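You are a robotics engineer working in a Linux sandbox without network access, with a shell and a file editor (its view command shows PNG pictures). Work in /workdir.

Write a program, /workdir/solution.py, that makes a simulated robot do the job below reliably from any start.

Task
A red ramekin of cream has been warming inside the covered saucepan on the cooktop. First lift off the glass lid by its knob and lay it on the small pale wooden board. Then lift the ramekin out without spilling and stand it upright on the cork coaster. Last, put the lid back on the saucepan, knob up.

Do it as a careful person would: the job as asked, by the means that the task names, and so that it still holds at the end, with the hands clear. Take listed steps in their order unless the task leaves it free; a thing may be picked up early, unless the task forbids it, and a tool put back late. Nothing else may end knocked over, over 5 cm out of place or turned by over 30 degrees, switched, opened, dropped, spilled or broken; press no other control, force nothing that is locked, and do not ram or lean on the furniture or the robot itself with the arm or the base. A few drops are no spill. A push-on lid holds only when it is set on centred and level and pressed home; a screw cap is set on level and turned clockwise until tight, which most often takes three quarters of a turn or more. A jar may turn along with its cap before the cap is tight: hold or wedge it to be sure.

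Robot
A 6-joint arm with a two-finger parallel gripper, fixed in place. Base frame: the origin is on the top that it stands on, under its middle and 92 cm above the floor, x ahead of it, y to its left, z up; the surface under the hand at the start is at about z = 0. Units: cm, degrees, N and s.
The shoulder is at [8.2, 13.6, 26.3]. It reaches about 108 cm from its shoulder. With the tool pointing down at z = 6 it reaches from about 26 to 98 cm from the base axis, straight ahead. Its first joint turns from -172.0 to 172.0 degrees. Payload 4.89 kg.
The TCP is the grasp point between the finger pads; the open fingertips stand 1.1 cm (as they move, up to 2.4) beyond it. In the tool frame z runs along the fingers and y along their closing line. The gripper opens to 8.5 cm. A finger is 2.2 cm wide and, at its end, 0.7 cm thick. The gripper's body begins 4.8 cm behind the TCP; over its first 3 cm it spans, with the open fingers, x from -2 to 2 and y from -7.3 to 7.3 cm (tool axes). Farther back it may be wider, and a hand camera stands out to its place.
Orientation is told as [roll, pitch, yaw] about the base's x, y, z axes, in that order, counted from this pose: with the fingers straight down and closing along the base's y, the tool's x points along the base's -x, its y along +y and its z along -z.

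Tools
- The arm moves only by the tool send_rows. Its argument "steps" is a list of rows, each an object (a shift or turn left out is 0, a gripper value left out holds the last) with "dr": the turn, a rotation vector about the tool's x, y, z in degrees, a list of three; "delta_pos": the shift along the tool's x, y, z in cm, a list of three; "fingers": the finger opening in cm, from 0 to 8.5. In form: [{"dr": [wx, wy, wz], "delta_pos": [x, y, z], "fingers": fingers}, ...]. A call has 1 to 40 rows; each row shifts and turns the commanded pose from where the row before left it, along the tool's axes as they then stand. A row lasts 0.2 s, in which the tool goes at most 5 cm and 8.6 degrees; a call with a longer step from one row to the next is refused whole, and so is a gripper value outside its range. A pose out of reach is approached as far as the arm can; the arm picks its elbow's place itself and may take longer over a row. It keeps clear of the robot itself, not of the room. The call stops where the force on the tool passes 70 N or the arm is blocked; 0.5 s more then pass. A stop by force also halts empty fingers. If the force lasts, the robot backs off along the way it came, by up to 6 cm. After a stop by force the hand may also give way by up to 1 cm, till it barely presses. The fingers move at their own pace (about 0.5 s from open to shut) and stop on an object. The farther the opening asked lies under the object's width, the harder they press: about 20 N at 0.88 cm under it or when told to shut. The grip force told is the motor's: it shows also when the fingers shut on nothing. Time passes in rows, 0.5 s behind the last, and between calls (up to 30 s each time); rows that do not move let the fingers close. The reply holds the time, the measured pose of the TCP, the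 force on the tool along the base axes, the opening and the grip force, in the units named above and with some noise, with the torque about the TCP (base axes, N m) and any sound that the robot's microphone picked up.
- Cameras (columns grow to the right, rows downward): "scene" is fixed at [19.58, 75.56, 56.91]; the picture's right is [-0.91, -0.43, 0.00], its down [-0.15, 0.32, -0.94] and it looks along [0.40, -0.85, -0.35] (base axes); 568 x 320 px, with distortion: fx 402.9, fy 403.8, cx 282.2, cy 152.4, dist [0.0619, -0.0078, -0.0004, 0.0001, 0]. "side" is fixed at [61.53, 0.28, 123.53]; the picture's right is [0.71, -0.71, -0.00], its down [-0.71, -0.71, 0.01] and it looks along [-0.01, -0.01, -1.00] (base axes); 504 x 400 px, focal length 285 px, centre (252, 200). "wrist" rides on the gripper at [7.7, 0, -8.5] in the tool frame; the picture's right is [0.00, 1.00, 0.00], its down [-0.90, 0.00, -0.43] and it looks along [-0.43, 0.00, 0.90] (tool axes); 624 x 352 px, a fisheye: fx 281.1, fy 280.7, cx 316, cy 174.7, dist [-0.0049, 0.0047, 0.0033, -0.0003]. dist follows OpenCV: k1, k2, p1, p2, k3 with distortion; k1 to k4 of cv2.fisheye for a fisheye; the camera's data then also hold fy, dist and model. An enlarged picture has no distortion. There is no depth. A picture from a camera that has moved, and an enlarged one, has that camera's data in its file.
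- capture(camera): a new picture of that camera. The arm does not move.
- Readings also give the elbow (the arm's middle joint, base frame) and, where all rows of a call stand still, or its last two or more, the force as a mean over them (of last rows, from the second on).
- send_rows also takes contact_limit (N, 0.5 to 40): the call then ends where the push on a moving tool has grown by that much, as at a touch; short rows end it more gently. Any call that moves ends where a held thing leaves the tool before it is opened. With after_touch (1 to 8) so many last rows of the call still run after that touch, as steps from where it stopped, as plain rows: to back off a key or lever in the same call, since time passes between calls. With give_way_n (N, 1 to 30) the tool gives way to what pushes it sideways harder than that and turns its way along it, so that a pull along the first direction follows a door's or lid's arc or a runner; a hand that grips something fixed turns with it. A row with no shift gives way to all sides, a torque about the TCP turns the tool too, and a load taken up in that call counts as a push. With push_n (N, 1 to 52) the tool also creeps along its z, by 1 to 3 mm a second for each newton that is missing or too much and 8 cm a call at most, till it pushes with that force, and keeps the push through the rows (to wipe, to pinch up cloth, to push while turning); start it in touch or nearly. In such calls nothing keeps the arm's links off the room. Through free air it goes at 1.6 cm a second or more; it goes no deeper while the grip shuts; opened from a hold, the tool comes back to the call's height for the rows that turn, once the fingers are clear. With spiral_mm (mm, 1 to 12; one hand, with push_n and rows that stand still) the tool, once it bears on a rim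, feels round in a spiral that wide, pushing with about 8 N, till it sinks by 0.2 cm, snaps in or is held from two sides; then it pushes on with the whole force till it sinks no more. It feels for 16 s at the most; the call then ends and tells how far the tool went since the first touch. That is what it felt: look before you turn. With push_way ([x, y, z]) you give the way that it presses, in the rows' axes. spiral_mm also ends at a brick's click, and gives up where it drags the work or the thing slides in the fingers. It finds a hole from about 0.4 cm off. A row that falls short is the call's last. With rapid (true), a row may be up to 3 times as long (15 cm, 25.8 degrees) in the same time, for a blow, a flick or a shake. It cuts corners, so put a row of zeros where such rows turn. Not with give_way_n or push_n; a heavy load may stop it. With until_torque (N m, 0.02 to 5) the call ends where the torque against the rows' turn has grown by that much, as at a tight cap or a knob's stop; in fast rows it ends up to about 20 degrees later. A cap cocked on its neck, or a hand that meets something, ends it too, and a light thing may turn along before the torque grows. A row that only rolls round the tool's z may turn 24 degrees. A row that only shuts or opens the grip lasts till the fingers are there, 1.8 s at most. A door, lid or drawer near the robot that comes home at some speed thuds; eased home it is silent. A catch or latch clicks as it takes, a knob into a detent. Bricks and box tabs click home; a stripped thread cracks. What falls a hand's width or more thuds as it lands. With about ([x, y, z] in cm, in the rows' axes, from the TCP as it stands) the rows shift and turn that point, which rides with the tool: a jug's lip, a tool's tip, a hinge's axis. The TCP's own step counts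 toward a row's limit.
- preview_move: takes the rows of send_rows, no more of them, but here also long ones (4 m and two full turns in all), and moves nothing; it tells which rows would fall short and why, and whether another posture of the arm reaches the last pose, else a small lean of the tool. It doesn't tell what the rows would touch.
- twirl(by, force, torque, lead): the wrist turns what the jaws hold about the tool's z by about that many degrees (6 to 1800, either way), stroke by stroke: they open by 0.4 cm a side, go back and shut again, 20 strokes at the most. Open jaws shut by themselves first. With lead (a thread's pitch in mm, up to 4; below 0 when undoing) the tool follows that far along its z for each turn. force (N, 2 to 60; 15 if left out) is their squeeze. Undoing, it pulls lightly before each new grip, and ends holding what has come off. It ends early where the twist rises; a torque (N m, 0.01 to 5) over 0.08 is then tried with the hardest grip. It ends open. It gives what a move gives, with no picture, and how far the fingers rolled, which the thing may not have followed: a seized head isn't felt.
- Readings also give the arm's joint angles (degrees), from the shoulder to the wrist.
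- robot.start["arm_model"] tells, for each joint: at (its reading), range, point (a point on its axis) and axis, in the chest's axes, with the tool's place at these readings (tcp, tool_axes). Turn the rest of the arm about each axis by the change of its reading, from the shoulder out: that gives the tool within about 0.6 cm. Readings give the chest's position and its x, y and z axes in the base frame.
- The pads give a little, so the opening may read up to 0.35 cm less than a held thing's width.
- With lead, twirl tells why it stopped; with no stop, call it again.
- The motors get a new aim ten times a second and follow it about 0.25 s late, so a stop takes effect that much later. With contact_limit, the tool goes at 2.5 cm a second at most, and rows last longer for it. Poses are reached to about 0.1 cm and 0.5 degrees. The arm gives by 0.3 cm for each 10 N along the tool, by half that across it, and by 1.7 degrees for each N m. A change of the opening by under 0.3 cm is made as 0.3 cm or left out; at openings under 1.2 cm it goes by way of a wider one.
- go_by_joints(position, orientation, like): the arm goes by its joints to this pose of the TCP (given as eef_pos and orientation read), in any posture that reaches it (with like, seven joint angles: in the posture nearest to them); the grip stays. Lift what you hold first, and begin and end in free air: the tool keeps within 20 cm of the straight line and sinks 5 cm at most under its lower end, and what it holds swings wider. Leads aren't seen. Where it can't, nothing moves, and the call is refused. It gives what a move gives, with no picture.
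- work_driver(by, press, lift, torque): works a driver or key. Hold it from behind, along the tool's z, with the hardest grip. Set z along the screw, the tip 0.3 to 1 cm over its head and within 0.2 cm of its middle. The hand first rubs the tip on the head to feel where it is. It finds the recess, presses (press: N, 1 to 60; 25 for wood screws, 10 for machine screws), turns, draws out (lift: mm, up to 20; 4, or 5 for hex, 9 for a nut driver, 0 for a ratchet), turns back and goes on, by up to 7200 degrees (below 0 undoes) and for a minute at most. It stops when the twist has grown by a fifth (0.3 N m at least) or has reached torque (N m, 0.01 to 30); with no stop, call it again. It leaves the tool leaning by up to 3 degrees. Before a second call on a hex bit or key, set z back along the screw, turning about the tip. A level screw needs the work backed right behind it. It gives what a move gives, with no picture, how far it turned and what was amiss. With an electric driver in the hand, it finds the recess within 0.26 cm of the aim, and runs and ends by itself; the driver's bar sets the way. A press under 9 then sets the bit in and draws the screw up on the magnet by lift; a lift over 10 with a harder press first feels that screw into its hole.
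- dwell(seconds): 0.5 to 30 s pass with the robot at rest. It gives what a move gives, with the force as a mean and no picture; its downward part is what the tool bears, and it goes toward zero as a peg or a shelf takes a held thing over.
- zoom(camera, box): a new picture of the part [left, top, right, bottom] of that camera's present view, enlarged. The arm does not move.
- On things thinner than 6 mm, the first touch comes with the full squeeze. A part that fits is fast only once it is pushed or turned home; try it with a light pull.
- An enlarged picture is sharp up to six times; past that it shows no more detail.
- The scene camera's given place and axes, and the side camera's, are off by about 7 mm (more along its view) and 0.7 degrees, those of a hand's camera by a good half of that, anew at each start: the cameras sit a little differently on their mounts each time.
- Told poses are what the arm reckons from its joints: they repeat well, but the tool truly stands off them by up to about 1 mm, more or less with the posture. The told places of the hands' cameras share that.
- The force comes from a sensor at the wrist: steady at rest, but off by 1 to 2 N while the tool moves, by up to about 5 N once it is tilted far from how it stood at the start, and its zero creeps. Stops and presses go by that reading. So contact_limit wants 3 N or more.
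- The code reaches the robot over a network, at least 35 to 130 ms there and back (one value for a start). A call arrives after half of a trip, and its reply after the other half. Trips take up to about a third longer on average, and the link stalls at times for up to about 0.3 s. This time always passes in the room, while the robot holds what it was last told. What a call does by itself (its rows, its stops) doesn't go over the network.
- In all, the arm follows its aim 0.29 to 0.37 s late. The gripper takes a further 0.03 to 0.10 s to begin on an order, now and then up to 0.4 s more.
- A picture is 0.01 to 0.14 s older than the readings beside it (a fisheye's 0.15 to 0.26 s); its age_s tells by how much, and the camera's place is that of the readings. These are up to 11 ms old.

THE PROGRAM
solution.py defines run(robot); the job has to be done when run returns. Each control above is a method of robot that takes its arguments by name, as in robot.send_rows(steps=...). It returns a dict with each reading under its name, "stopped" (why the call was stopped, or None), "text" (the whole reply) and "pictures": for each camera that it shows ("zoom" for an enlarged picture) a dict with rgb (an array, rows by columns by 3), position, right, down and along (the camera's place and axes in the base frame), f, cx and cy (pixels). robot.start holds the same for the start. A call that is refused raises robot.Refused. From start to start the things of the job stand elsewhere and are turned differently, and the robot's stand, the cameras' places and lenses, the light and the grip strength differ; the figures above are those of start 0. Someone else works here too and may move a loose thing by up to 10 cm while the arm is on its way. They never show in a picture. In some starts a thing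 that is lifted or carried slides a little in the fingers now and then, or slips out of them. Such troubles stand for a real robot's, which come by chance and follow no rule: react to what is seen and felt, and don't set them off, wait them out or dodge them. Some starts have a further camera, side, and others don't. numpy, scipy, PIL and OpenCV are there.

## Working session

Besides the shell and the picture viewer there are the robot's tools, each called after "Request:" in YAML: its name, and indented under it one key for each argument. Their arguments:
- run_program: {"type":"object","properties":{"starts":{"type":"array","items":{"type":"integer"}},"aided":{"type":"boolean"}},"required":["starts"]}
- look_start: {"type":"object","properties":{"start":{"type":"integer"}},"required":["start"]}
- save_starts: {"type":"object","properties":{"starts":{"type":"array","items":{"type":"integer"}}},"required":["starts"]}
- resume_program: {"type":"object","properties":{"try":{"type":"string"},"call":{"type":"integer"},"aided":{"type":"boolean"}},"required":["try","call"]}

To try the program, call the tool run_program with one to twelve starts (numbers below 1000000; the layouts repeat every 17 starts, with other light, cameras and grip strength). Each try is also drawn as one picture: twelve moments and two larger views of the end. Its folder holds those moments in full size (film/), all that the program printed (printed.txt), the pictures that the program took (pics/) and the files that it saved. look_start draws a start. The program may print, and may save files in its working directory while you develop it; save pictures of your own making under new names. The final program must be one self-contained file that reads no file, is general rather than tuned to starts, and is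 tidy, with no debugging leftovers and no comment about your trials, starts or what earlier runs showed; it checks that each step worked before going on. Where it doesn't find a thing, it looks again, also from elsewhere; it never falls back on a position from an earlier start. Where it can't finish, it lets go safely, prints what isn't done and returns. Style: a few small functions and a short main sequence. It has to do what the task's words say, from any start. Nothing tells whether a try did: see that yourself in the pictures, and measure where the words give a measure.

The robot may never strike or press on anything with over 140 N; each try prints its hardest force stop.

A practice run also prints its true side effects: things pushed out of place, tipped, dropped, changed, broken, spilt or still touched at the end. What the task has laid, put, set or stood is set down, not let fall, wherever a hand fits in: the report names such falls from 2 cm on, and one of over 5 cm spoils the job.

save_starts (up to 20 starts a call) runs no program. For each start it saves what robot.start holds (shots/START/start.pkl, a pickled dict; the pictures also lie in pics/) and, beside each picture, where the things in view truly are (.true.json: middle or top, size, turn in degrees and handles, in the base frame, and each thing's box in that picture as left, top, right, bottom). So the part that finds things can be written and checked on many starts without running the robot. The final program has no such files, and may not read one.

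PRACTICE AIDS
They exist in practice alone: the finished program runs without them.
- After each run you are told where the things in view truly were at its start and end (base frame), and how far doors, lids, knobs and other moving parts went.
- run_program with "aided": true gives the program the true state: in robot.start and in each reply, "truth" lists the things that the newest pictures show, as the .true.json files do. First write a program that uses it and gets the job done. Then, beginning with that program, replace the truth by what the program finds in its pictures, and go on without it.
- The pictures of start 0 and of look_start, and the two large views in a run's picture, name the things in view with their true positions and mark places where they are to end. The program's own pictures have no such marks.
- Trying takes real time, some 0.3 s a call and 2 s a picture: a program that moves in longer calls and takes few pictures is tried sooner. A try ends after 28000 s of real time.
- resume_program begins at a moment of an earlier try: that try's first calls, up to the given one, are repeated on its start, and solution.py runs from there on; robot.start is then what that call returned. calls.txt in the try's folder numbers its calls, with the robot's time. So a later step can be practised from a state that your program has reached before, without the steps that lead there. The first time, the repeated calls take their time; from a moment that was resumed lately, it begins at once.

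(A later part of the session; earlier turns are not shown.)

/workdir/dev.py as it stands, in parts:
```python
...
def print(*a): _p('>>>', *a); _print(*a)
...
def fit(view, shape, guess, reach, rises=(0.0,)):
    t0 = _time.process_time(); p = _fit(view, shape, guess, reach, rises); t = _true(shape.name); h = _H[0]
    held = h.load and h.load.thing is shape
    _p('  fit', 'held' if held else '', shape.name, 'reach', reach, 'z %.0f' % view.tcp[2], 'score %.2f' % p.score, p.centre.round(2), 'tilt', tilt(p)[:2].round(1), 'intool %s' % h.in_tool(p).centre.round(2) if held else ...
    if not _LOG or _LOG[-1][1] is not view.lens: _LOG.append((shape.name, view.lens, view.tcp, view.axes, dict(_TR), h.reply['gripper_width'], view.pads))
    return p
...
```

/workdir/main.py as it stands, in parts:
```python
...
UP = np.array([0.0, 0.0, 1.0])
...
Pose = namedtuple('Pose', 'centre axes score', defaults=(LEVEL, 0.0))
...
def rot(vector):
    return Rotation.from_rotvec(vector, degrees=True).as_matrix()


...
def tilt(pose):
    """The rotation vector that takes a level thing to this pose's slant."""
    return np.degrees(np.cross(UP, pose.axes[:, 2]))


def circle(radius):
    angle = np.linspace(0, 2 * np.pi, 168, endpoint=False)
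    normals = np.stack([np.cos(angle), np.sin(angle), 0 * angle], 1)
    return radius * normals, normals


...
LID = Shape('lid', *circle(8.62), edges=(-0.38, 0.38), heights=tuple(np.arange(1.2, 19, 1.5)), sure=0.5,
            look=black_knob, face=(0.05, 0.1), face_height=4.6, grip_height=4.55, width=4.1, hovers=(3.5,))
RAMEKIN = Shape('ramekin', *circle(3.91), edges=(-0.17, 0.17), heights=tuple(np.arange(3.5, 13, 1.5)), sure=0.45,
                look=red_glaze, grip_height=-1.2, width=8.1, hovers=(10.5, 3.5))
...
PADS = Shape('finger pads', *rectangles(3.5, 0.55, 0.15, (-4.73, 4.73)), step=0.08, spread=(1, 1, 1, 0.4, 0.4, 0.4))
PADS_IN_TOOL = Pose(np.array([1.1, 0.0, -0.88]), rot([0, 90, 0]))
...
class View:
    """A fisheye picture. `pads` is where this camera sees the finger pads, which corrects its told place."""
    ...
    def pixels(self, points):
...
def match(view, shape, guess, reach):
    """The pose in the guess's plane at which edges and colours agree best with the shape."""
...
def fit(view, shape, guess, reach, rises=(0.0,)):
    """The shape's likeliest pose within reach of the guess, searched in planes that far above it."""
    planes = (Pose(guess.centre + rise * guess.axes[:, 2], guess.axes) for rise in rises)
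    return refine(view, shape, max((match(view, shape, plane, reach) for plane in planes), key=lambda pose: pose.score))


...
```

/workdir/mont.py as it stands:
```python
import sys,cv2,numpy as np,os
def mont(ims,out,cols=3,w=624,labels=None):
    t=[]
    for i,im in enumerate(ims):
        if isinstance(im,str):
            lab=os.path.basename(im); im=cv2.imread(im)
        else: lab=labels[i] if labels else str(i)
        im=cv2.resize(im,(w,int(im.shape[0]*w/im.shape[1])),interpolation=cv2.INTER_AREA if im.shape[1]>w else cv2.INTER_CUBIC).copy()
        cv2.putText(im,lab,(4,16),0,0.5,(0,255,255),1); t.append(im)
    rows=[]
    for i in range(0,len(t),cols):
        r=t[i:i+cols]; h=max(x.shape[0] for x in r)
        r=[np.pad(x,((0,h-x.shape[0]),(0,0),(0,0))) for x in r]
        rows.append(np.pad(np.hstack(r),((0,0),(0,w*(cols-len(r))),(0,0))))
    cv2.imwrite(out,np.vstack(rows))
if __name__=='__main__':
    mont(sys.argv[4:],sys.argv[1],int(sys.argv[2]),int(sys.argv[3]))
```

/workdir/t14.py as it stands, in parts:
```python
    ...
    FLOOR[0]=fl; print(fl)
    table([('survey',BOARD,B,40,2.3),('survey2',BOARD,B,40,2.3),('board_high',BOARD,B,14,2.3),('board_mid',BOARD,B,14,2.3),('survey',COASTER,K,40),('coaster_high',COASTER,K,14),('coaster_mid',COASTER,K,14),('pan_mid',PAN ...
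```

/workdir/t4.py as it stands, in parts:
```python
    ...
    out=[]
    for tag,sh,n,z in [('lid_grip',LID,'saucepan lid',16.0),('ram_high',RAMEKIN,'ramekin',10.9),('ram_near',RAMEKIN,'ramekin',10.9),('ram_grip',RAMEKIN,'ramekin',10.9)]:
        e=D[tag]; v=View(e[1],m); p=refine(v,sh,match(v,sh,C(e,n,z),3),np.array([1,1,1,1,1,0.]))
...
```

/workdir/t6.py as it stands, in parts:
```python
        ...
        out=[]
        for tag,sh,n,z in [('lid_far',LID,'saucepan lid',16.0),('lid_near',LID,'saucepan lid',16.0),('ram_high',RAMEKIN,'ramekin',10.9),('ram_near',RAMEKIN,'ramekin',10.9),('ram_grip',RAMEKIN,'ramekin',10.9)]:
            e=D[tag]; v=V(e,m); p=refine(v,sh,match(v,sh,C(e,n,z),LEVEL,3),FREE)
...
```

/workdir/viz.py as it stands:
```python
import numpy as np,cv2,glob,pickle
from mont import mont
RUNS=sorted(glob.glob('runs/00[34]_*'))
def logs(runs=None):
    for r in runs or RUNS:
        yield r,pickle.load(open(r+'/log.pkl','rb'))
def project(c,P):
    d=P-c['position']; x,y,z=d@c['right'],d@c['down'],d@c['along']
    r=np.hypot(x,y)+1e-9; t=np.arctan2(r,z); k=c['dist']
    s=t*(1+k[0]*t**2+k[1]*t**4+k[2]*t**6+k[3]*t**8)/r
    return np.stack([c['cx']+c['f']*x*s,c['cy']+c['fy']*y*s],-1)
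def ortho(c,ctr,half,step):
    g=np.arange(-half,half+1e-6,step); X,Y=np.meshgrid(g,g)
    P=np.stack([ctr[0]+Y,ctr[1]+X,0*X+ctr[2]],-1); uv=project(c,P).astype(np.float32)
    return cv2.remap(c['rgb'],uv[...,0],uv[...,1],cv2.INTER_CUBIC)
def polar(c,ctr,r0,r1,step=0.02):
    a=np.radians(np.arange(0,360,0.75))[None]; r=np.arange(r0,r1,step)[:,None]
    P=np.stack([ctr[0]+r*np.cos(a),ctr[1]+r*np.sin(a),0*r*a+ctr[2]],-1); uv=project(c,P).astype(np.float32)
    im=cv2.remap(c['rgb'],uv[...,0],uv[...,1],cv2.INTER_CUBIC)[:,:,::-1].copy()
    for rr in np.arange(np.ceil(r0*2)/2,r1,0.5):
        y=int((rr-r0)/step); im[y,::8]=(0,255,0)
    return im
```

```bash
cd /workdir && cat runs/006_start5/dbg.txt | cut -c1-220
```

```text
grip 8.5 8.52 0.0 [0.1, 0.0, 0.1]
mv t4 [46.6 -7.4 35. ] ori [0.0, 0.0, -10.4] err [-0.01 -0.02 -0.02] F [0.4, 0.9, 0.2] T  w 8.52 elb 115.3  
  fit  finger pads reach 2.5 z 35 score 0.87 [45.42 -7.45 35.93] tilt [-10.5 -56.3]   0.4s
mv t6 [46.6 -7.4 35. ] ori [0.0, 0.0, -10.3] err [ 0.02  0.   -0.02] F [0.1, 0.7, 0.1] T  w 8.52 elb 115.2  
  fit  coaster reach 35 z 35 score 0.63 [41.67 -7.08  0.8 ] tilt [0. 0.]  ERR [-0.03  0.02  0.  ] 0 0.1s
mv t8 [38.2 -6.4 35. ] ori [0.0, -0.1, -11.2] err [-0.01  0.01  0.01] F [0.3, -0.2, 0.0] T  w 8.52 elb 124.0  
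  fit  coaster reach 13 z 35 score 0.68 [41.65 -7.07  0.8 ] tilt [0. 0.]  ERR [-0.05  0.03  0.  ] 0 0.1s
mv t10 [46.8 -6.5 35. ] ori [0.0, 0.1, -25.3] err [-0.02  0.02  0.  ] F [-0.1, 0.8, -0.1] T  w 8.52 elb 115.0  
  fit  board reach 35 z 35 score 0.74 [64.74  2.02  2.3 ] tilt [0. 0.]  ERR [-0.36 -0.08  0.  ] 0 0.3s
mv t13 [61.2  1.9 35. ] ori [-0.1, 0.1, 1.9] err [-0.02  0.02 -0.05] F [-0.5, 0.1, 0.2] T  w 8.52 elb 96.1  
  fit  board reach 13 z 35 score 0.72 [64.94  2.15  2.3 ] tilt [0. 0.]  ERR [-0.16  0.05  0.  ] 0 0.2s
mv t16 [46.8 -6.5 35. ] ori [0.1, -0.2, -24.9] err [ 0.08 -0.06  0.01] F [0.3, 0.4, 0.1] T  w 8.52 elb 115.1  
  fit  lid reach 35 z 35 score 0.59 [87.97 24.69 15.82] tilt [ 1.7 -1.9]  ERR [ 0.57  0.39 -0.18] 0 2.5s
mv t24 [84.5 24.3 35. ] ori [0.4, 0.1, 6.4] err [ 0.13 -0.18 -0.03] F [-0.7, 0.2, 0.1] T  w 8.52 elb 32.7  
  fit  lid reach 13 z 35 score 0.87 [87.41 24.37 15.69] tilt [-1.9 -2.3]  ERR [ 0.01  0.07 -0.31] 0 0.6s
grip 8.5 8.52 0.0 [-0.7, 0.3, 0.5]
mv t28 [83.9 24.3 35. ] ori [0.0, -0.1, 1.7] err [ 0.03 -0.01  0.04] F [0.3, -0.2, -0.3] T  w 8.52 elb 35.7  
  fit  lid reach 13 z 35 score 0.88 [87.44 24.37 15.98] tilt [ 0.1 -0.6]  ERR [ 0.04  0.07 -0.02] 0 0.5s
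mv t30 [87.4 24.4 24. ] ori [0.0, -0.1, 1.8] err [-0.06 -0.11 -0.03] F [-0.4, 0.2, 0.2] T  w 8.52 elb 39.3  
  fit  lid reach 2.5 z 24 score 0.88 [87.42 24.26 16.04] tilt [1.1 0.6]  ERR [ 0.02 -0.04  0.04] 0 0.1s
mv t32 [87.5 24.2 23.4] ori [-0.4, 0.3, 1.3] err [ 0.02  0.07 -0.04] F [-0.4, 0.4, 0.2] T  w 8.52 elb 38.6  
mv t34 [87.5 24.2 20.6] ori [-0.3, 0.3, 1.3] err [ 0.03 -0.01  0.08] F [-0.2, 0.3, 0.2] T [-0.06, -0.02, 0.01] w 8.52 elb 41.5  
grip 0 4.04 43.7 [-0.4, 0.3, -0.1]
mv t38 [87.5 24.2 23.7] ori [-0.3, 0.3, 1.3] err [-0.01  0.   -0.06] F [-0.1, 0.1, -3.1] T  w 4.04 elb 38.3  
mv t40 [86.5 23.9 35. ] ori [-0.3, 0.3, 1.3] err [-0.03  0.04 -0.05] F [0.2, -0.4, -3.4] T  w 4.04 elb 22.7  
mv t44 [62.4  4.5 35. ] ori [-0.1, 0.3, -42.8] err [ 0.02 -0.1  -0.02] F [-0.2, 0.4, -2.9] T  w 4.04 elb 93.9  
  fit held lid reach 1.5 z 35 score 0.69 [62.41  4.45 30.01] tilt [4.7 5.2] intool [-0.02  0.03  4.97] ERR [ 0.01 -0.05 -0.39] 0 0.2s
  fit  board reach 13 z 35 score 0.57 [64.96  2.2   2.3 ] tilt [0. 0.]  ERR [-0.14  0.1   0.  ] 0 0.1s
mv t47 [62.4  4.3 22. ] ori [-0.1, -6.7, -31.0] err [-0.03  0.01  0.  ] F [-0.3, -0.3, -2.2] T  w 4.04 elb 110.6  
  fit held lid reach 1.5 z 22 score 0.68 [62.91  4.   16.8 ] tilt [0.9 2. ] intool [0.02 0.02 5.23] ERR [ 0.21 -0.1  -0.6 ] 7 0.1s
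  fit  board reach 1.5 z 22 score 0.50 [64.87  2.32  2.3 ] tilt [0. 0.]  ERR [-0.23  0.22  0.  ] 0 0.1s
mv t50 [62.2  4.5 11.9] ori [0.3, -8.8, -31.1] err [ 0.1  -0.05 -0.  ] F [-0.5, 0.0, -2.3] T  w 4.04 elb 117.3  
mv t53 [62.2  4.5  8.4] ori [0.3, -8.8, -31.1] err [-0.07 -0.02  1.13] F [-0.6, -0.2, -2.7] T [0.03, -0.06, 0.0] w 4.04 elb 118.2 stopped in row 11: the force on the tool changed by as much  
   !! saucepan lid [62.5, 4.3, 6.6] -> [62.6, 4.0, 5.9] -77.0 0
grip 8.5 8.52 0.2 [-0.5, -0.1, 0.5]
mv t56 [62.2  4.5 14.1] ori [0.2, -8.7, -31.1] err [-0.03  0.02 -0.02] F [-0.4, -0.5, -0.1] T  w 8.52 elb 116.7  
  fit  lid reach 2.5 z 14 score 0.89 [62.6   4.02  4.1 ] tilt [1.4 2.5]  ERR [-0.    0.02 -0.1 ] 0 0.1s
mv t59 [62.1  4.5 17.1] ori [0.2, -8.7, -31.1] err [0.02 0.01 0.  ] F [-0.5, 0.4, -0.3] T  w 8.52 elb 115.3  
mv t61 [62.2  4.5 35. ] ori [0.2, -8.7, -31.1] err [-0.1   0.02  0.07] F [-0.2, -0.3, -0.3] T  w 8.52 elb 100.9  
mv t63 [59.5  5.5 35. ] ori [0.3, -0.2, -25.9] err [-0.01 -0.02  0.01] F [0.2, 0.1, -0.3] T  w 8.52 elb 98.7  
  fit  board reach 13 z 35 score 0.20 [64.83  2.23  2.3 ] tilt [0. 0.]  ERR [-0.27  0.13  0.  ] 0 0.1s
>>> Done: lay the lid on the board.
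grip 8.5 8.52 0.1 [0.2, -0.3, -0.2]
mv t68 [83.9 24.3 35. ] ori [-0.2, 0.1, 1.8] err [-0.03  0.16 -0.19] F [-0.7, -0.3, 0.1] T  w 8.52 elb 35.5  
  fit  ramekin reach 13 z 35 score 0.85 [87.46 24.32 10.71] tilt [ 2.9 -3.5]  ERR [ 0.06  0.02 -0.19] 0 0.2s
  fit  saucepan reach 13 z 35 score 0.89 [87.41 24.33 15.5 ] tilt [0. 0.]  ERR [0.   0.04 0.  ] 0 0.1s
mv t71 [87.4 24.3 20. ] ori [0.1, 0.2, 16.6] err [-0.01  0.01 -0.01] F [-0.6, 0.1, 0.3] T  w 8.52 elb 42.6  
  fit  ramekin reach 2.5 z 20 score 0.80 [87.35 24.31 10.97] tilt [0.4 1.9]  ERR [-0.05  0.01  0.07] 0 0.1s
mv t73 [87.4 24.3 13.3] ori [-0.2, -0.4, 16.6] err [-0.01 -0.08  0.02] F [-0.3, -0.6, 0.7] T  w 8.52 elb 48.3  
  fit  ramekin reach 2.5 z 13 score 0.83 [87.39 24.29 10.95] tilt [0.5 0.3]  ERR [-0.01 -0.01  0.05] 0 0.1s
mv t74 [87.4 24.3 12.6] ori [0.1, 0.3, 16.6] err [ 0.01 -0.04 -0.02] F [-0.4, -0.2, 0.0] T  w 8.52 elb 47.7  
mv t77 [87.4 24.3  9.8] ori [0.1, 0.3, 16.6] err [-0.04  0.07  0.02] F [-0.1, 0.4, 0.8] T [-0.07, 0.0, 0.03] w 8.52 elb 48.9  
grip 0 8.12 43.5 [-0.8, 0.4, 3.1]
mv t80 [87.4 24.4 12.8] ori [0.1, 0.2, 16.6] err [ 0.01  0.   -0.12] F [-0.3, 0.1, -1.9] T  w 8.12 elb 47.7  
mv t84 [86.5 24.1 35. ] ori [0.1, 0.2, 16.6] err [ 0.07 -0.08 -0.03] F [0.0, 0.5, -2.1] T  w 8.12 elb 22.3  
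mv t90 [38.2 -6.4 35. ] ori [-0.2, 0.4, -10.9] err [ 0.03 -0.09  0.14] F [0.2, 0.3, -1.2] T  w 8.12 elb 123.5  
  fit held ramekin reach 1.5 z 35 score 0.71 [37.91 -6.38 36.78] tilt [0.7 3.7] intool [ 0.35  0.03 -1.64] ERR [-0.39  0.12  0.58] 0 0.1s
  fit  coaster reach 13 z 35 score 0.50 [41.69 -7.06  0.8 ] tilt [0. 0.]  ERR [-0.01  0.04  0.  ] 0 0.1s
mv t93 [42.1 -7.2 22. ] ori [-0.1, -3.6, -11.3] err [ 0.03 -0.01 -0.03] F [-0.7, 0.3, -1.1] T  w 8.12 elb 137.5  
  fit held ramekin reach 1.5 z 22 score 0.68 [41.77 -7.09 23.5 ] tilt [ 1.2 -1.3] intool [ 0.31  0.03 -1.55] ERR [-0.53  0.11  0.4 ] 4 0.1s
  fit  coaster reach 1.5 z 22 score 0.71 [41.66 -7.06  0.8 ] tilt [0. 0.]  ERR [-0.04  0.04  0.  ] 0 0.0s
mv t97 [42.  -7.2  6. ] ori [-1.4, -2.6, -11.2] err [0.07 0.09 0.06] F [0.3, 0.1, -0.9] T  w 8.12 elb 147.1  
mv t99 [42.  -7.2  2.5] ori [-1.4, -2.6, -11.2] err [0.07 0.03 1.61] F [-0.2, 0.0, -1.2] T [0.01, -0.02, -0.02] w 8.12 elb 147.4 stopped in row 10: the force on the tool changed by as much  
grip 8.5 8.52 0.0 [-0.4, -0.1, 0.3]
mv t103 [42.1 -7.2  8.6] ori [-1.4, -2.6, -11.2] err [-0.04  0.01  0.08] F [-0.3, -0.2, -0.3] T  w 8.52 elb 146.4  
  fit  ramekin reach 2.5 z 9 score 0.77 [42.1  -7.24  5.01] tilt [-0.2  0. ]  ERR [-0.    0.06  0.01] 0 0.1s
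mv t105 [42.1 -7.2 11.7] ori [-1.4, -2.5, -11.2] err [-0.03  0.01 -0.09] F [-0.8, 0.1, 0.2] T  w 8.52 elb 145.0  
mv t108 [42.  -7.2 35. ] ori [-1.4, -2.6, -11.2] err [ 0.02 -0.03  0.05] F [-0.4, 0.1, 0.1] T  w 8.52 elb 121.9  
mv t109 [38.7 -6.5 35. ] ori [0.0, -0.1, -11.2] err [-0.01  0.05 -0.03] F [0.7, 0.2, 0.5] T  w 8.52 elb 123.6  
  fit  coaster reach 13 z 35 score 0.22 [51.88 -6.6   0.8 ] tilt [0. 0.]  ERR [10.18  0.5   0.  ] 0 0.1s
>>> Done: stand the ramekin on the coaster.
grip 8.5 8.52 0.1 [0.5, 0.1, 0.3]
mv t114 [59.5  5.5 35. ] ori [-0.1, 0.1, -26.1] err [ 0.06 -0.11 -0.09] F [-1.0, 0.1, 0.3] T  w 8.52 elb 98.4  
  fit  lid reach 13 z 35 score 0.87 [62.55  4.05  3.88] tilt [2.2 4.9]  ERR [-0.05  0.05 -0.32] 0 0.4s
mv t118 [62.9  3.9 11.9] ori [0.2, 0.2, -30.9] err [-0.04  0.03 -0.01] F [-0.5, -0.2, 0.2] T  w 8.52 elb 110.8  
  fit  lid reach 2.5 z 12 score 0.84 [62.63  3.99  4.12] tilt [2.2 2.6]  ERR [ 0.03 -0.01 -0.08] 0 0.1s
mv t119 [62.8  3.8 11.5] ori [-0.4, -0.1, -31.4] err [-0.04  0.01  0.05] F [-0.7, 0.2, 1.0] T  w 8.52 elb 111.0  
mv t122 [62.8  3.8  8.7] ori [-0.4, -0.1, -31.4] err [ 0.04 -0.02 -0.06] F [-0.2, -0.2, 0.8] T [0.03, -0.03, 0.01] w 8.52 elb 111.8  
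grip 0 4.04 43.3 [0.2, 0.0, 0.7]
mv t126 [62.9  3.8 11.6] ori [-0.3, -0.1, -31.4] err [-0.02  0.    0.03] F [-0.4, -0.1, -3.0] T  w 4.04 elb 110.9  
mv t129 [62.8  3.8 35. ] ori [-0.3, -0.1, -31.4] err [-0.05 -0.03  0.01] F [0.0, 0.0, -3.5] T  w 4.04 elb 93.5  
mv t133 [83.9 24.2 35. ] ori [-0.5, -0.1, 1.6] err [-0.01  0.05  0.  ] F [0.1, -0.4, -2.6] T  w 4.04 elb 35.7  
  fit held lid reach 1.5 z 35 score 0.69 [83.5  24.21 30.08] tilt [1.4 6.2] intool [ 0.41 -0.02  4.92] ERR [-0.1  -0.09 -0.52] 0 0.2s
  fit  saucepan reach 13 z 35 score 0.62 [87.39 24.31 15.5 ] tilt [0. 0.]  ERR [-0.02  0.02  0.  ] 0 0.1s
mv t135 [87.3 24.5 26.9] ori [-1.9, -6.1, 1.6] err [ 0.05  0.02 -0.01] F [-0.6, -0.2, -2.1] T  w 4.04 elb 45.2  
  fit held lid reach 1.5 z 27 score 0.67 [87.43 24.35 22.23] tilt [-0.3 -1.3] intool [ 0.38 -0.02  4.67] ERR [ 0.23 -0.05 -0.27] 6 0.2s
  fit  saucepan reach 1.5 z 27 score 0.42 [87.25 24.31 15.5 ] tilt [0. 0.]  ERR [-0.16  0.02  0.  ] 0 0.1s
mv t137 [87.2 24.5 23.2] ori [-1.6, -5.1, 2.0] err [ 0.05 -0.02 -0.01] F [-0.2, 0.0, -2.5] T  w 4.04 elb 47.8  
mv t140 [87.2 24.5 19.7] ori [-1.4, -4.8, 2.0] err [ 0.05 -0.    1.39] F [0.4, -0.2, -2.2] T [0.02, -0.08, 0.01] w 4.04 elb 49.4 stopped in row 10: the force on the tool changed by as much  
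   !! saucepan lid [87.1, 24.4, 18.4] -> [87.4, 24.4, 17.8] -43.0 0
grip 8.5 8.52 0.0 [-0.3, 0.0, 0.7]
mv t143 [87.3 24.5 25.6] ori [-1.4, -4.9, 2.0] err [-0.12  0.03  0.02] F [0.2, -0.1, 0.2] T  w 8.52 elb 45.4  
  fit  lid reach 2.5 z 26 score 0.93 [87.32 24.37 16.09] tilt [1.7 1.8]  ERR [-0.08 -0.03 -0.01] 0 0.1s
mv t146 [87.2 24.5 28.6] ori [-1.4, -4.9, 2.0] err [ 0.   -0.01 -0.03] F [-0.4, 0.2, -0.1] T  w 8.52 elb 41.9  
mv t147 [87.2 24.5 35. ] ori [-1.4, -4.9, 2.0] err [0.  0.  0.1] F [0.0, -0.3, 0.1] T  w 8.52 elb 31.0  
mv t148 [83.8 24.3 35. ] ori [0.0, -0.3, 1.4] err [-0.01  0.02 -0.07] F [0.7, -0.5, -0.3] T  w 8.52 elb 36.7  
  fit  saucepan reach 13 z 35 score 0.94 [87.29 24.48 15.5 ] tilt [0. 0.]  ERR [-0.12  0.19  0.  ] 0 0.1s
>>> Done: put the lid back on the saucepan.
```

```bash
cd /workdir && sed -i "s/h.reply\['gripper_width'\], view.pads))/h.reply['gripper_width'], tuple(view.pads)))/" dev.py && cat > t18.py <<'E'
import main
from main import *
import pickle
from viz import logs
np.set_printoptions(linewidth=220,suppress=True)
LD='saucepan lid'
def pads(e):
    v=View(e[1],e[2],e[3],PADS_IN_TOOL); p=fit(v,PADS,Pose(e[2]+e[3]@PADS_IN_TOOL.centre,e[3]@PADS_IN_TOOL.axes),2.5,np.arange(-1.2,1.3,.15))
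    return Pose((p.centre-e[2])@e[3],e[3].T@p.axes)
ALL=[(r,{e[0]:e for e in L},pads(L[0])) for r,L in logs()]
def ctr(e,n): return np.array(e[4][n]['centre'])+{LD:-1.7,'ramekin':2.1}[n]*UP
if __name__=='__main__':
 for tag,sh,n in (('lid_near',LID,LD),('lid_lift',LID,LD),('board_high',LID,LD),('lid_laid_high',LID,LD),('lid2_near',LID,LD),('ram_lift',RAMEKIN,'ramekin'),('coaster_high',RAMEKIN,'ramekin')):
  for rises in ((0,),(-.5,),(.5,),np.arange(-1.2,.5,.4)):
    A=[]
    for r,D,m in ALL:
        e=D[tag]
        if e[4][n]['tilt']>0 or e[5]<1: continue
        v=View(e[1],e[2],e[3],m); c=ctr(e,n); p=fit(v,sh,Pose(c),1.5,rises); A.append(np.r_[p.centre-c,tilt(p)[:2]@e[3][:2,:2]])
    print(tag,len(A),np.round(rises,1),np.mean(A,0).round(2),np.std(A,0).round(2))
E
python3 t18.py
```

```text
lid_near 15 [0] [-0.02 -0.03  0.01 -0.59  0.33] [0.06 0.05 0.06 0.26 0.43]
lid_near 15 [-0.5] [-0.02 -0.03  0.01 -0.59  0.32] [0.06 0.05 0.06 0.23 0.43]
lid_near 15 [0.5] [-0.12 -0.27  0.48 -0.08  2.35] [0.34 0.13 0.33 0.96 2.66]
lid_near 15 [-1.2 -0.8 -0.4  0.   0.4] [-0.02 -0.03  0.01 -0.58  0.33] [0.06 0.05 0.06 0.24 0.45]
lid_lift 14 [0] [-0.05 -0.01 -0.01 -0.39  0.58] [0.05 0.06 0.07 0.36 0.19]
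lid_lift 14 [-0.5] [-0.05 -0.01 -0.04 -0.37  0.98] [0.05 0.06 0.1  0.35 0.98]
lid_lift 14 [0.5] [-0.19  0.17  0.3  -0.61  1.51] [0.3  0.18 0.24 0.97 2.76]
lid_lift 14 [-1.2 -0.8 -0.4  0.   0.4] [-0.05 -0.01 -0.07 -0.76  0.89] [0.05 0.06 0.19 1.57 1.2 ]
board_high 9 [0] [-0.01  0.02  0.04  0.39  0.92] [0.05 0.05 0.07 0.17 0.25]
board_high 9 [-0.5] [ 0.    0.02 -0.03  0.57  2.38] [0.06 0.06 0.09 0.52 1.78]
board_high 9 [0.5] [-0.02  0.01  0.22 -1.05  0.42] [0.09 0.08 0.16 1.42 1.27]
board_high 9 [-1.2 -0.8 -0.4  0.   0.4] [-0.    0.04 -0.08  1.28  1.9 ] [0.07 0.07 0.21 1.85 1.91]
lid_laid_high 15 [0] [ 0.02 -0.   -0.36  3.16  4.59] [0.1  0.12 0.11 1.56 2.54]
lid_laid_high 15 [-0.5] [ 0.02 -0.   -0.38  3.06  4.51] [0.1  0.12 0.11 1.56 2.58]
lid_laid_high 15 [0.5] [ 0.01 -0.01 -0.28  1.75  2.58] [0.1  0.11 0.13 1.86 2.97]
lid_laid_high 15 [-1.2 -0.8 -0.4  0.   0.4] [ 0.02 -0.   -0.38  3.12  4.53] [0.1  0.12 0.11 1.56 2.5 ]
lid2_near 15 [0] [ 0.03  0.01 -0.15  0.96  3.42] [0.06 0.09 0.05 0.81 0.38]
lid2_near 15 [-0.5] [ 0.03  0.01 -0.15  1.02  3.42] [0.06 0.09 0.05 0.81 0.38]
lid2_near 15 [0.5] [-0.1   0.12  0.02  1.03  1.64] [0.27 0.28 0.28 2.02 3.37]
lid2_near 15 [-1.2 -0.8 -0.4  0.   0.4] [ 0.03  0.01 -0.15  1.03  3.4 ] [0.06 0.09 0.05 0.82 0.39]
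ram_lift 10 [0] [-0.2   0.02  0.18  0.63  0.87] [0.13 0.1  0.21 0.99 1.3 ]
ram_lift 10 [-0.5] [-0.11  0.03  0.06  0.21 -0.02] [0.11 0.09 0.17 0.63 1.29]
ram_lift 10 [0.5] [-0.26 -0.02  0.23  1.    0.94] [0.2  0.15 0.22 1.22 1.58]
ram_lift 10 [-1.2 -0.8 -0.4  0.   0.4] [-0.19  0.03  0.15  0.39  0.96] [0.12 0.1  0.21 0.72 1.38]
coaster_high 6 [0] [-0.24  0.23  0.34  0.01  2.38] [0.12 0.21 0.31 0.31 2.51]
coaster_high 6 [-0.5] [-0.23  0.23  0.34  0.04  2.29] [0.12 0.22 0.31 0.36 2.61]
coaster_high 6 [0.5] [-0.24  0.31  0.4   0.35  2.68] [0.11 0.2  0.26 1.12 2.25]
coaster_high 6 [-1.2 -0.8 -0.4  0.   0.4] [-0.24  0.23  0.34  0.01  2.38] [0.12 0.21 0.31 0.31 2.51]
```

```bash
cd /workdir && cat > t19.py <<'E'
from t18 import *
from mont import mont
def unwrap(v,c,r0,r1,step=0.015):
    a=np.radians(np.arange(0,360,0.6))[None]+np.arctan2(v.axes[1,0],v.axes[0,0])+np.pi; r=np.arange(r0,r1,step)[:,None]
    P=np.stack([c[0]+r*np.cos(a),c[1]+r*np.sin(a),0*r*a+c[2]],-1)
    im=cv2.remap(v.lens['rgb'],v.pixels(P).astype(np.float32),None,cv2.INTER_CUBIC)[:,:,::-1].copy()
    for rr in np.arange(np.ceil(r0*2)/2,r1,0.5): im[int((rr-r0)/step),::8]=(0,255,0) if rr%1 else (0,0,255)
    return im
if __name__=='__main__':
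  ims=[];labs=[]
  for tag in ('lid_far','lid_near','board_high','lid_laid_high','lid2_near','lid2_grip'):
    for r,D,m in (ALL[3],ALL[5],ALL[9]):
        e=D[tag]; v=View(e[1],e[2],e[3],m); ims.append(unwrap(v,ctr(e,LD),7,10)); labs.append(r[-2:]+tag)
  mont(ims,'a.png',3,600,labs)
E
python3 t19.py
```

```text
(no output)
```

View /workdir/a.png

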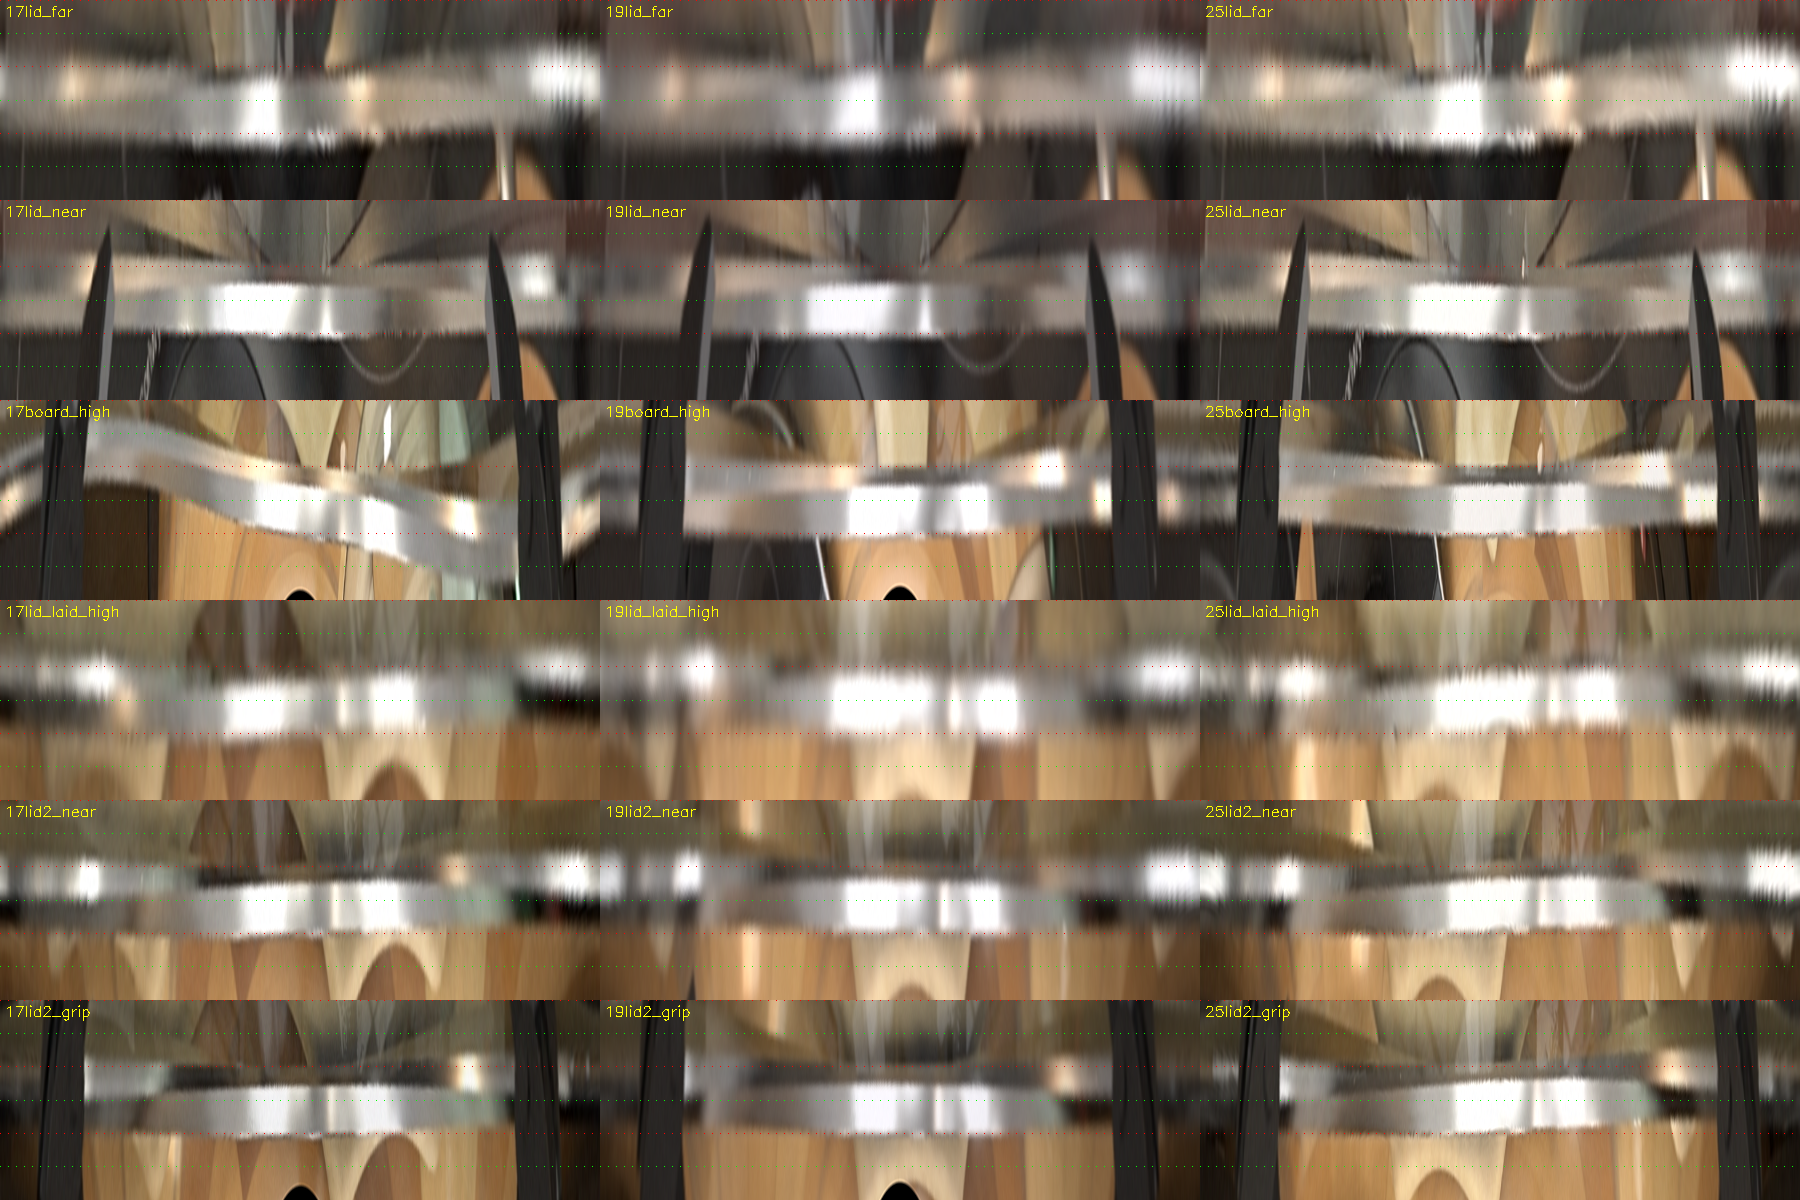

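```bash
cd /workdir && cat > t20.py <<'E'
from t18 import *
from mont import mont
def resp(v,c,Rs,Zs):
    p,n=circle(1.0); t=np.cross(UP,n)
    P=c+Rs[None,:,None,None]*p[None,None]+Zs[:,None,None,None]*UP
    sh=P.shape[:-1]; P=P.reshape(-1,168,3)
    px=v.pixels(P); tg=v.pixels(P+0.01*t)-px; tg/=np.linalg.norm(tg,axis=-1,keepdims=True)
    dy,dx=np.gradient(v.image,axis=(0,1)); f=((dx+1j*dy)**2).sum(-1)
    f=(f/(np.abs(f)+0.1**2)).astype(np.complex64)
    s=lambda im: cv2.remap(np.ascontiguousarray(im),px.astype(np.float32),None,cv2.INTER_LINEAR)
    return (-(s(f.real)+1j*s(f.imag))*(tg[...,0]-1j*tg[...,1])**2).real.reshape(sh).mean(-1)
ims=[];labs=[]
for n,tags,Rs,Zs in ((LD,('lid_near','cal0'),np.arange(7,9.6,.025),np.arange(1,-2,-.025)),(LD,('lid2_near','lid2_grip','lid_laid'),np.arange(7,9.6,.025),np.arange(1,-2,-.025)),(LD,('lid_near','cal0','lid_far','lid2_near','lid2_grip','lid_laid_high'),np.arange(7,9.6,.025),np.arange(1,-2,-.025)),(LD,('lid_near','cal0','lid_far','lid2_near','lid_laid_high'),np.arange(0.5,3.1,.025),np.arange(5.5,2.5,-.025)),('ramekin',('ram_high','ram_near','ram_around','ram_far'),np.arange(2.5,5.1,.025),np.arange(1,-2,-.025)),('ramekin',('ram_stood','ram_stood_high'),np.arange(2.5,5.1,.025),np.arange(1,-2,-.025))):
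    A=[]
    for r,D,m in ALL[::2]:
        for tag in tags:
            e=D[tag]
            if 'stood' in tag and e[4][n]['centre'][2]>5: continue
            A.append(resp(View(e[1],e[2],e[3],m),ctr(e,n),Rs,Zs))
    A=np.mean(A,0); from scipy.ndimage import maximum_filter
    for i,j in zip(*np.nonzero((A==maximum_filter(A,9))&(A>0.25))): print(n,tags[0],'R %.2f z %.2f s %.2f'%(Rs[j],Zs[i],A[i,j]))
    ims.append(cv2.applyColorMap((A.clip(0,0.7)/0.7*255).astype(np.uint8),cv2.COLORMAP_JET)); labs.append(n+' '+tags[0])
mont(ims,'a.png',6,260,labs)
E
python3 t20.py
```

```text
saucepan lid lid_near R 7.75 z 1.00 s 0.40
saucepan lid lid_near R 8.23 z 0.62 s 0.44
saucepan lid lid_near R 7.93 z 0.52 s 0.38
saucepan lid lid_near R 8.20 z 0.22 s 0.48
saucepan lid lid_near R 9.05 z -0.20 s 0.73
saucepan lid lid_near R 7.95 z -0.23 s 0.57
saucepan lid lid_near R 8.18 z -0.53 s 0.56
saucepan lid lid_near R 8.13 z -1.35 s 0.37
saucepan lid lid_near R 9.10 z -1.35 s 0.44
saucepan lid lid2_near R 7.70 z 0.80 s 0.39
saucepan lid lid2_near R 8.28 z 0.05 s 0.65
saucepan lid lid2_near R 9.08 z -0.30 s 0.58
saucepan lid lid2_near R 8.33 z -0.70 s 0.58
saucepan lid lid2_near R 9.23 z -1.85 s 0.38
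saucepan lid lid_near R 8.23 z 0.20 s 0.57
saucepan lid lid_near R 9.08 z -0.28 s 0.66
saucepan lid lid_near R 8.08 z -0.38 s 0.56
saucepan lid lid_near R 8.35 z -1.63 s 0.40
saucepan lid lid_near R 2.05 z 4.15 s 0.64
ramekin ram_high R 3.87 z 0.17 s 0.55
ramekin ram_high R 3.75 z -0.08 s 0.51
ramekin ram_high R 4.12 z -0.08 s 0.58
ramekin ram_high R 3.15 z -1.98 s 0.46
ramekin ram_stood R 3.82 z 0.22 s 0.60
ramekin ram_stood R 3.75 z -0.20 s 0.56
ramekin ram_stood R 3.27 z -1.98 s 0.43
```

View /workdir/a.png

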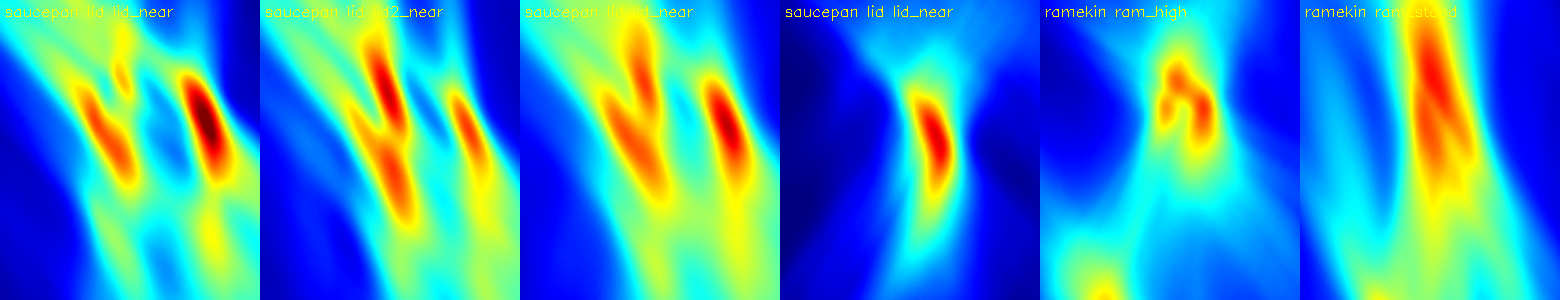

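```bash
cd /workdir && cat > t21.py <<'E'
from t18 import *
import sys
def ring(R,z,n=168):
    a=np.linspace(0,2*np.pi,n,endpoint=False); N=np.stack([np.cos(a),np.sin(a),0*a],1); return R*N+z*UP,N
def trace2(view,curve,pose,reach,soft):
    (P,N),edges=curve
    points,normals=pose.centre+P@pose.axes.T,N@pose.axes.T
    shifts=np.arange(-reach,reach+.01,.02)
    def colours(o,h): return view.colours(points[:,None]+h*pose.axes[:,2]+(shifts+o)[:,None]*normals[:,None])
    con=np.prod([np.linalg.norm(colours(o+.06,h)-colours(o-.06,h),axis=-1) for o,h in edges],0)**(1/len(edges))
    con=con*np.exp(-soft*(shifts/reach)**2)
    found=points+shifts[con.argmax(1),None]*normals
    px=view.pixels(found); t=view.pixels(found+.01*np.cross(pose.axes[:,2],normals))-px
    return px,t[:,::-1]*[1,-1]/np.linalg.norm(t,axis=1,keepdims=True)
def refine2(view,curves,guess,spread,reaches,soft=0,fs=3):
    P=np.vstack([c[0][0] for c in curves])
    def changed(ch):
        s,t=np.split(ch*spread,2); return Pose(guess.centre+s,rot(t)@guess.axes,guess.score)
    def misfit(ch,px,ac):
        p=changed(ch); return np.r_[((view.pixels(p.centre+P@p.axes.T)-px)*ac).sum(1),ch]
    ch=np.zeros(6)
    for reach in reaches:
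        tr=[trace2(view,c,changed(ch),reach,soft) for c in curves]
        ch=least_squares(misfit,ch,args=tuple(np.vstack(x) for x in zip(*tr)),loss='cauchy',f_scale=fs*reach).x
    return changed(ch)
ONE=[(0,0)]
KN=(ring(2.05,4.15,84),ONE)
VAR={'A':([(ring(8.62,0),[(-.38,0),(.38,0)])],(.6,.35,.24,.24),0),
'B':([(ring(8.65,0),[(-.4,.1),(.42,-.27)])],(.6,.35,.24,.24),0),
'C':([(ring(9.07,-.27),ONE),KN],(.6,.35,.24,.24),1),
'D':([(ring(9.07,-.27),ONE),(ring(8.25,.1),ONE),KN],(.4,.3,.24,.24),1),
'E':([(ring(8.65,0),[(-.4,.1),(.42,-.27)]),KN],(.6,.35,.24,.24),1),
'F':([(ring(9.07,-.27),ONE)],(.6,.35,.24,.24),1)}
def cases(tag,sh,n,rises):
    for r,D,m in ALL:
        if tag not in D: continue
        e=D[tag]; c=ctr(e,n)
        if e[5]<1 or e[4][n]['tilt']>0 or ('stood' in tag and c[2]>6): continue
        g={'board_high':'lid_grip','pan_far':'lid2_grip','coaster_high':'ram_grip','coaster_mid':'ram_grip'}.get(tag)
        if g:
            if r[-2:] in ('14','24','27'): continue
            c=e[2]+e[3]@(D[g][3].T@(ctr(D[g],n)-D[g][2]))
        v=View(e[1],e[2],e[3],m)
        yield e,v,c,max((match(v,sh,Pose(c+d*UP),2) for d in rises),key=lambda p:p.score)
def report(tests,VAR,spread=np.array([2,2,2,10,10,0])):
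  for tag,sh,n,rises in tests:
    CS=list(cases(tag,sh,n,rises))
    for k,(cv,rs,soft) in VAR.items():
        A=[]
        for e,v,c,g in CS:
            p=refine2(v,cv,g,spread,rs,soft); H=rot(np.degrees(np.arctan2(-e[3][0,1],e[3][1,1]))*UP)
            A.append(np.r_[(p.centre-c)@H,(tilt(p)@H)[:2]])
        print('%-14s'%tag,k,len(A),np.mean(A,0).round(2),np.std(A,0).round(2),np.abs(A).max(0).round(1))
if __name__=='__main__':
  report([('lid_far',LID,LD,(-.8,.7)),('lid_near',LID,LD,(-.4,.2,.8)),('board_high',LID,LD,np.arange(-1.1,.6,.4)),('pan_far',LID,LD,np.arange(-1.1,.6,.4)),('lid_laid_high',LID,LD,(-.8,.7)),('lid2_near',LID,LD,(-.4,.2,.8))],VAR)
E
python3 t21.py
```

```text
lid_far        A 15 [-0.08  0.07 -0.08 -0.02  1.34] [0.08 0.11 0.1  0.25 0.28] [0.3 0.2 0.3 0.5 2. ]
lid_far        B 15 [ 0.1   0.07 -0.15  0.14  0.14] [0.09 0.1  0.24 0.66 1.44] [0.3 0.2 0.6 1.5 2.2]
lid_far        C 15 [-0.08  0.06  0.05  0.18  0.79] [0.08 0.1  0.1  0.29 1.14] [0.2 0.2 0.2 0.7 3.4]
lid_far        D 15 [ 0.    0.05 -0.19 -0.23  1.95] [0.07 0.11 0.08 0.67 0.43] [0.2 0.2 0.3 1.3 2.6]
lid_far        E 15 [-0.04  0.04 -0.14 -0.15  2.29] [0.08 0.1  0.08 0.72 0.73] [0.2 0.2 0.3 1.6 3. ]
lid_far        F 15 [-0.08  0.06  0.03 -0.2   0.99] [0.07 0.11 0.16 0.79 1.06] [0.2 0.2 0.3 2.7 3.2]
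lid_near       A 15 [-0.02 -0.03  0.01  0.58  0.33] [0.06 0.05 0.06 0.24 0.45] [0.1 0.1 0.1 1.2 1.2]
lid_near       B 15 [ 0.01 -0.01  0.04  0.14 -0.1 ] [0.06 0.05 0.06 0.12 0.24] [0.1 0.1 0.2 0.4 0.6]
lid_near       C 15 [-0.   -0.    0.05  0.08 -0.53] [0.06 0.05 0.05 0.11 0.31] [0.1 0.1 0.2 0.3 1. ]
lid_near       D 15 [ 0.   -0.03 -0.1  -0.15  0.28] [0.06 0.05 0.16 0.59 0.72] [0.1 0.1 0.4 1.3 2. ]
lid_near       E 15 [ 0.01 -0.01 -0.    0.1   0.6 ] [0.06 0.05 0.05 0.16 1.2 ] [0.1 0.1 0.1 0.6 2.5]
lid_near       F 15 [ 0.02 -0.02  0.07  0.32  0.36] [0.06 0.05 0.05 0.41 0.95] [0.1 0.1 0.2 1.5 2.6]
board_high     A 7 [-0.05  0.02 -0.15 -1.54  2.15] [0.06 0.1  0.22 1.98 2.04] [0.1 0.2 0.5 5.9 6.5]
board_high     B 7 [-0.02  0.01 -0.11 -1.01  1.44] [0.05 0.1  0.22 2.09 2.08] [0.1 0.2 0.5 6.1 5.6]
board_high     C 7 [-0.02 -0.08 -0.31  0.11  0.51] [0.07 0.13 0.5  0.39 0.7 ] [0.2 0.3 1.2 0.7 1.5]
board_high     D 7 [-0.05 -0.06 -0.45  0.4   0.19] [0.05 0.12 0.47 0.99 0.6 ] [0.1 0.3 1.2 1.7 1.6]
board_high     E 7 [-0.02 -0.06 -0.3  -0.55  1.03] [0.06 0.11 0.47 0.72 1.2 ] [0.1 0.3 1.2 2.1 3.3]
board_high     F 7 [ 0.03 -0.02 -0.17 -0.6   2.43] [0.07 0.09 0.34 0.63 2.13] [0.1 0.1 0.9 2.1 7. ]
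pan_far        A 8 [ 0.   -0.01 -0.04  0.16  0.95] [0.06 0.05 0.11 1.24 0.26] [0.1 0.1 0.2 1.9 1.4]
pan_far        B 8 [ 0.02 -0.07 -0.18  2.55  1.06] [0.06 0.06 0.07 1.97 0.68] [0.1 0.2 0.2 4.4 2.3]
pan_far        C 8 [ 0.05 -0.    0.01 -0.14  0.54] [0.08 0.05 0.11 0.51 0.93] [0.2 0.1 0.3 1.1 2.1]
pan_far        D 8 [ 0.   -0.06 -0.3  -0.85 -0.48] [0.05 0.04 0.12 0.69 0.49] [0.1 0.1 0.4 1.6 1.1]
pan_far        E 8 [ 0.01 -0.04 -0.2  -0.32  0.1 ] [0.06 0.05 0.18 0.72 0.89] [0.1 0.1 0.4 1.3 1.5]
pan_far        F 8 [ 0.1  -0.03  0.03  0.44  2.24] [0.08 0.07 0.03 0.78 0.96] [0.2 0.2 0.1 1.4 3.5]
lid_laid_high  A 15 [ 0.01  0.01 -0.37 -3.1   4.55] [0.13 0.09 0.11 1.5  2.71] [0.3 0.1 0.5 5.3 7.7]
lid_laid_high  B 15 [ 0.05  0.02 -0.45 -3.25  4.42] [0.13 0.08 0.12 1.69 2.45] [0.3 0.1 0.6 5.5 7.2]
lid_laid_high  C 15 [-0.02 -0.08 -0.89 -1.02  2.7 ] [0.13 0.08 0.08 0.26 0.34] [0.4 0.2 1.  1.4 3.4]
lid_laid_high  D 15 [ 0.   -0.07 -0.93 -0.97  2.61] [0.13 0.08 0.03 0.24 0.34] [0.4 0.2 1.  1.3 3.5]
lid_laid_high  E 15 [ 0.   -0.08 -0.92 -0.94  2.42] [0.13 0.08 0.04 0.26 0.33] [0.4 0.2 1.  1.4 3.3]
lid_laid_high  F 15 [ 0.07  0.02 -0.37 -2.92  7.19] [0.12 0.09 0.08 0.53 0.79] [0.3 0.2 0.6 4.1 8.8]
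lid2_near      A 15 [ 0.01  0.03 -0.15 -1.03  3.4 ] [0.08 0.08 0.05 0.82 0.39] [0.2 0.1 0.2 2.7 4.3]
lid2_near      B 15 [ 0.05  0.05 -0.13 -1.79  2.83] [0.08 0.06 0.05 0.81 1.12] [0.2 0.2 0.3 3.9 4.2]
lid2_near      C 15 [ 0.03 -0.02 -0.16 -0.21  2.02] [0.07 0.06 0.04 0.25 0.4 ] [0.1 0.1 0.2 0.7 2.7]
lid2_near      D 15 [ 0.02 -0.03 -0.23 -0.43  2.46] [0.08 0.05 0.08 0.39 0.73] [0.2 0.1 0.5 1.3 3.1]
lid2_near      E 15 [ 0.02 -0.02 -0.2  -0.34  2.61] [0.08 0.06 0.03 0.19 0.3 ] [0.2 0.1 0.2 0.7 3.2]
lid2_near      F 15 [ 0.1   0.03 -0.05 -0.83  3.48] [0.07 0.08 0.04 0.63 0.41] [0.2 0.1 0.1 2.2 4.2]
```

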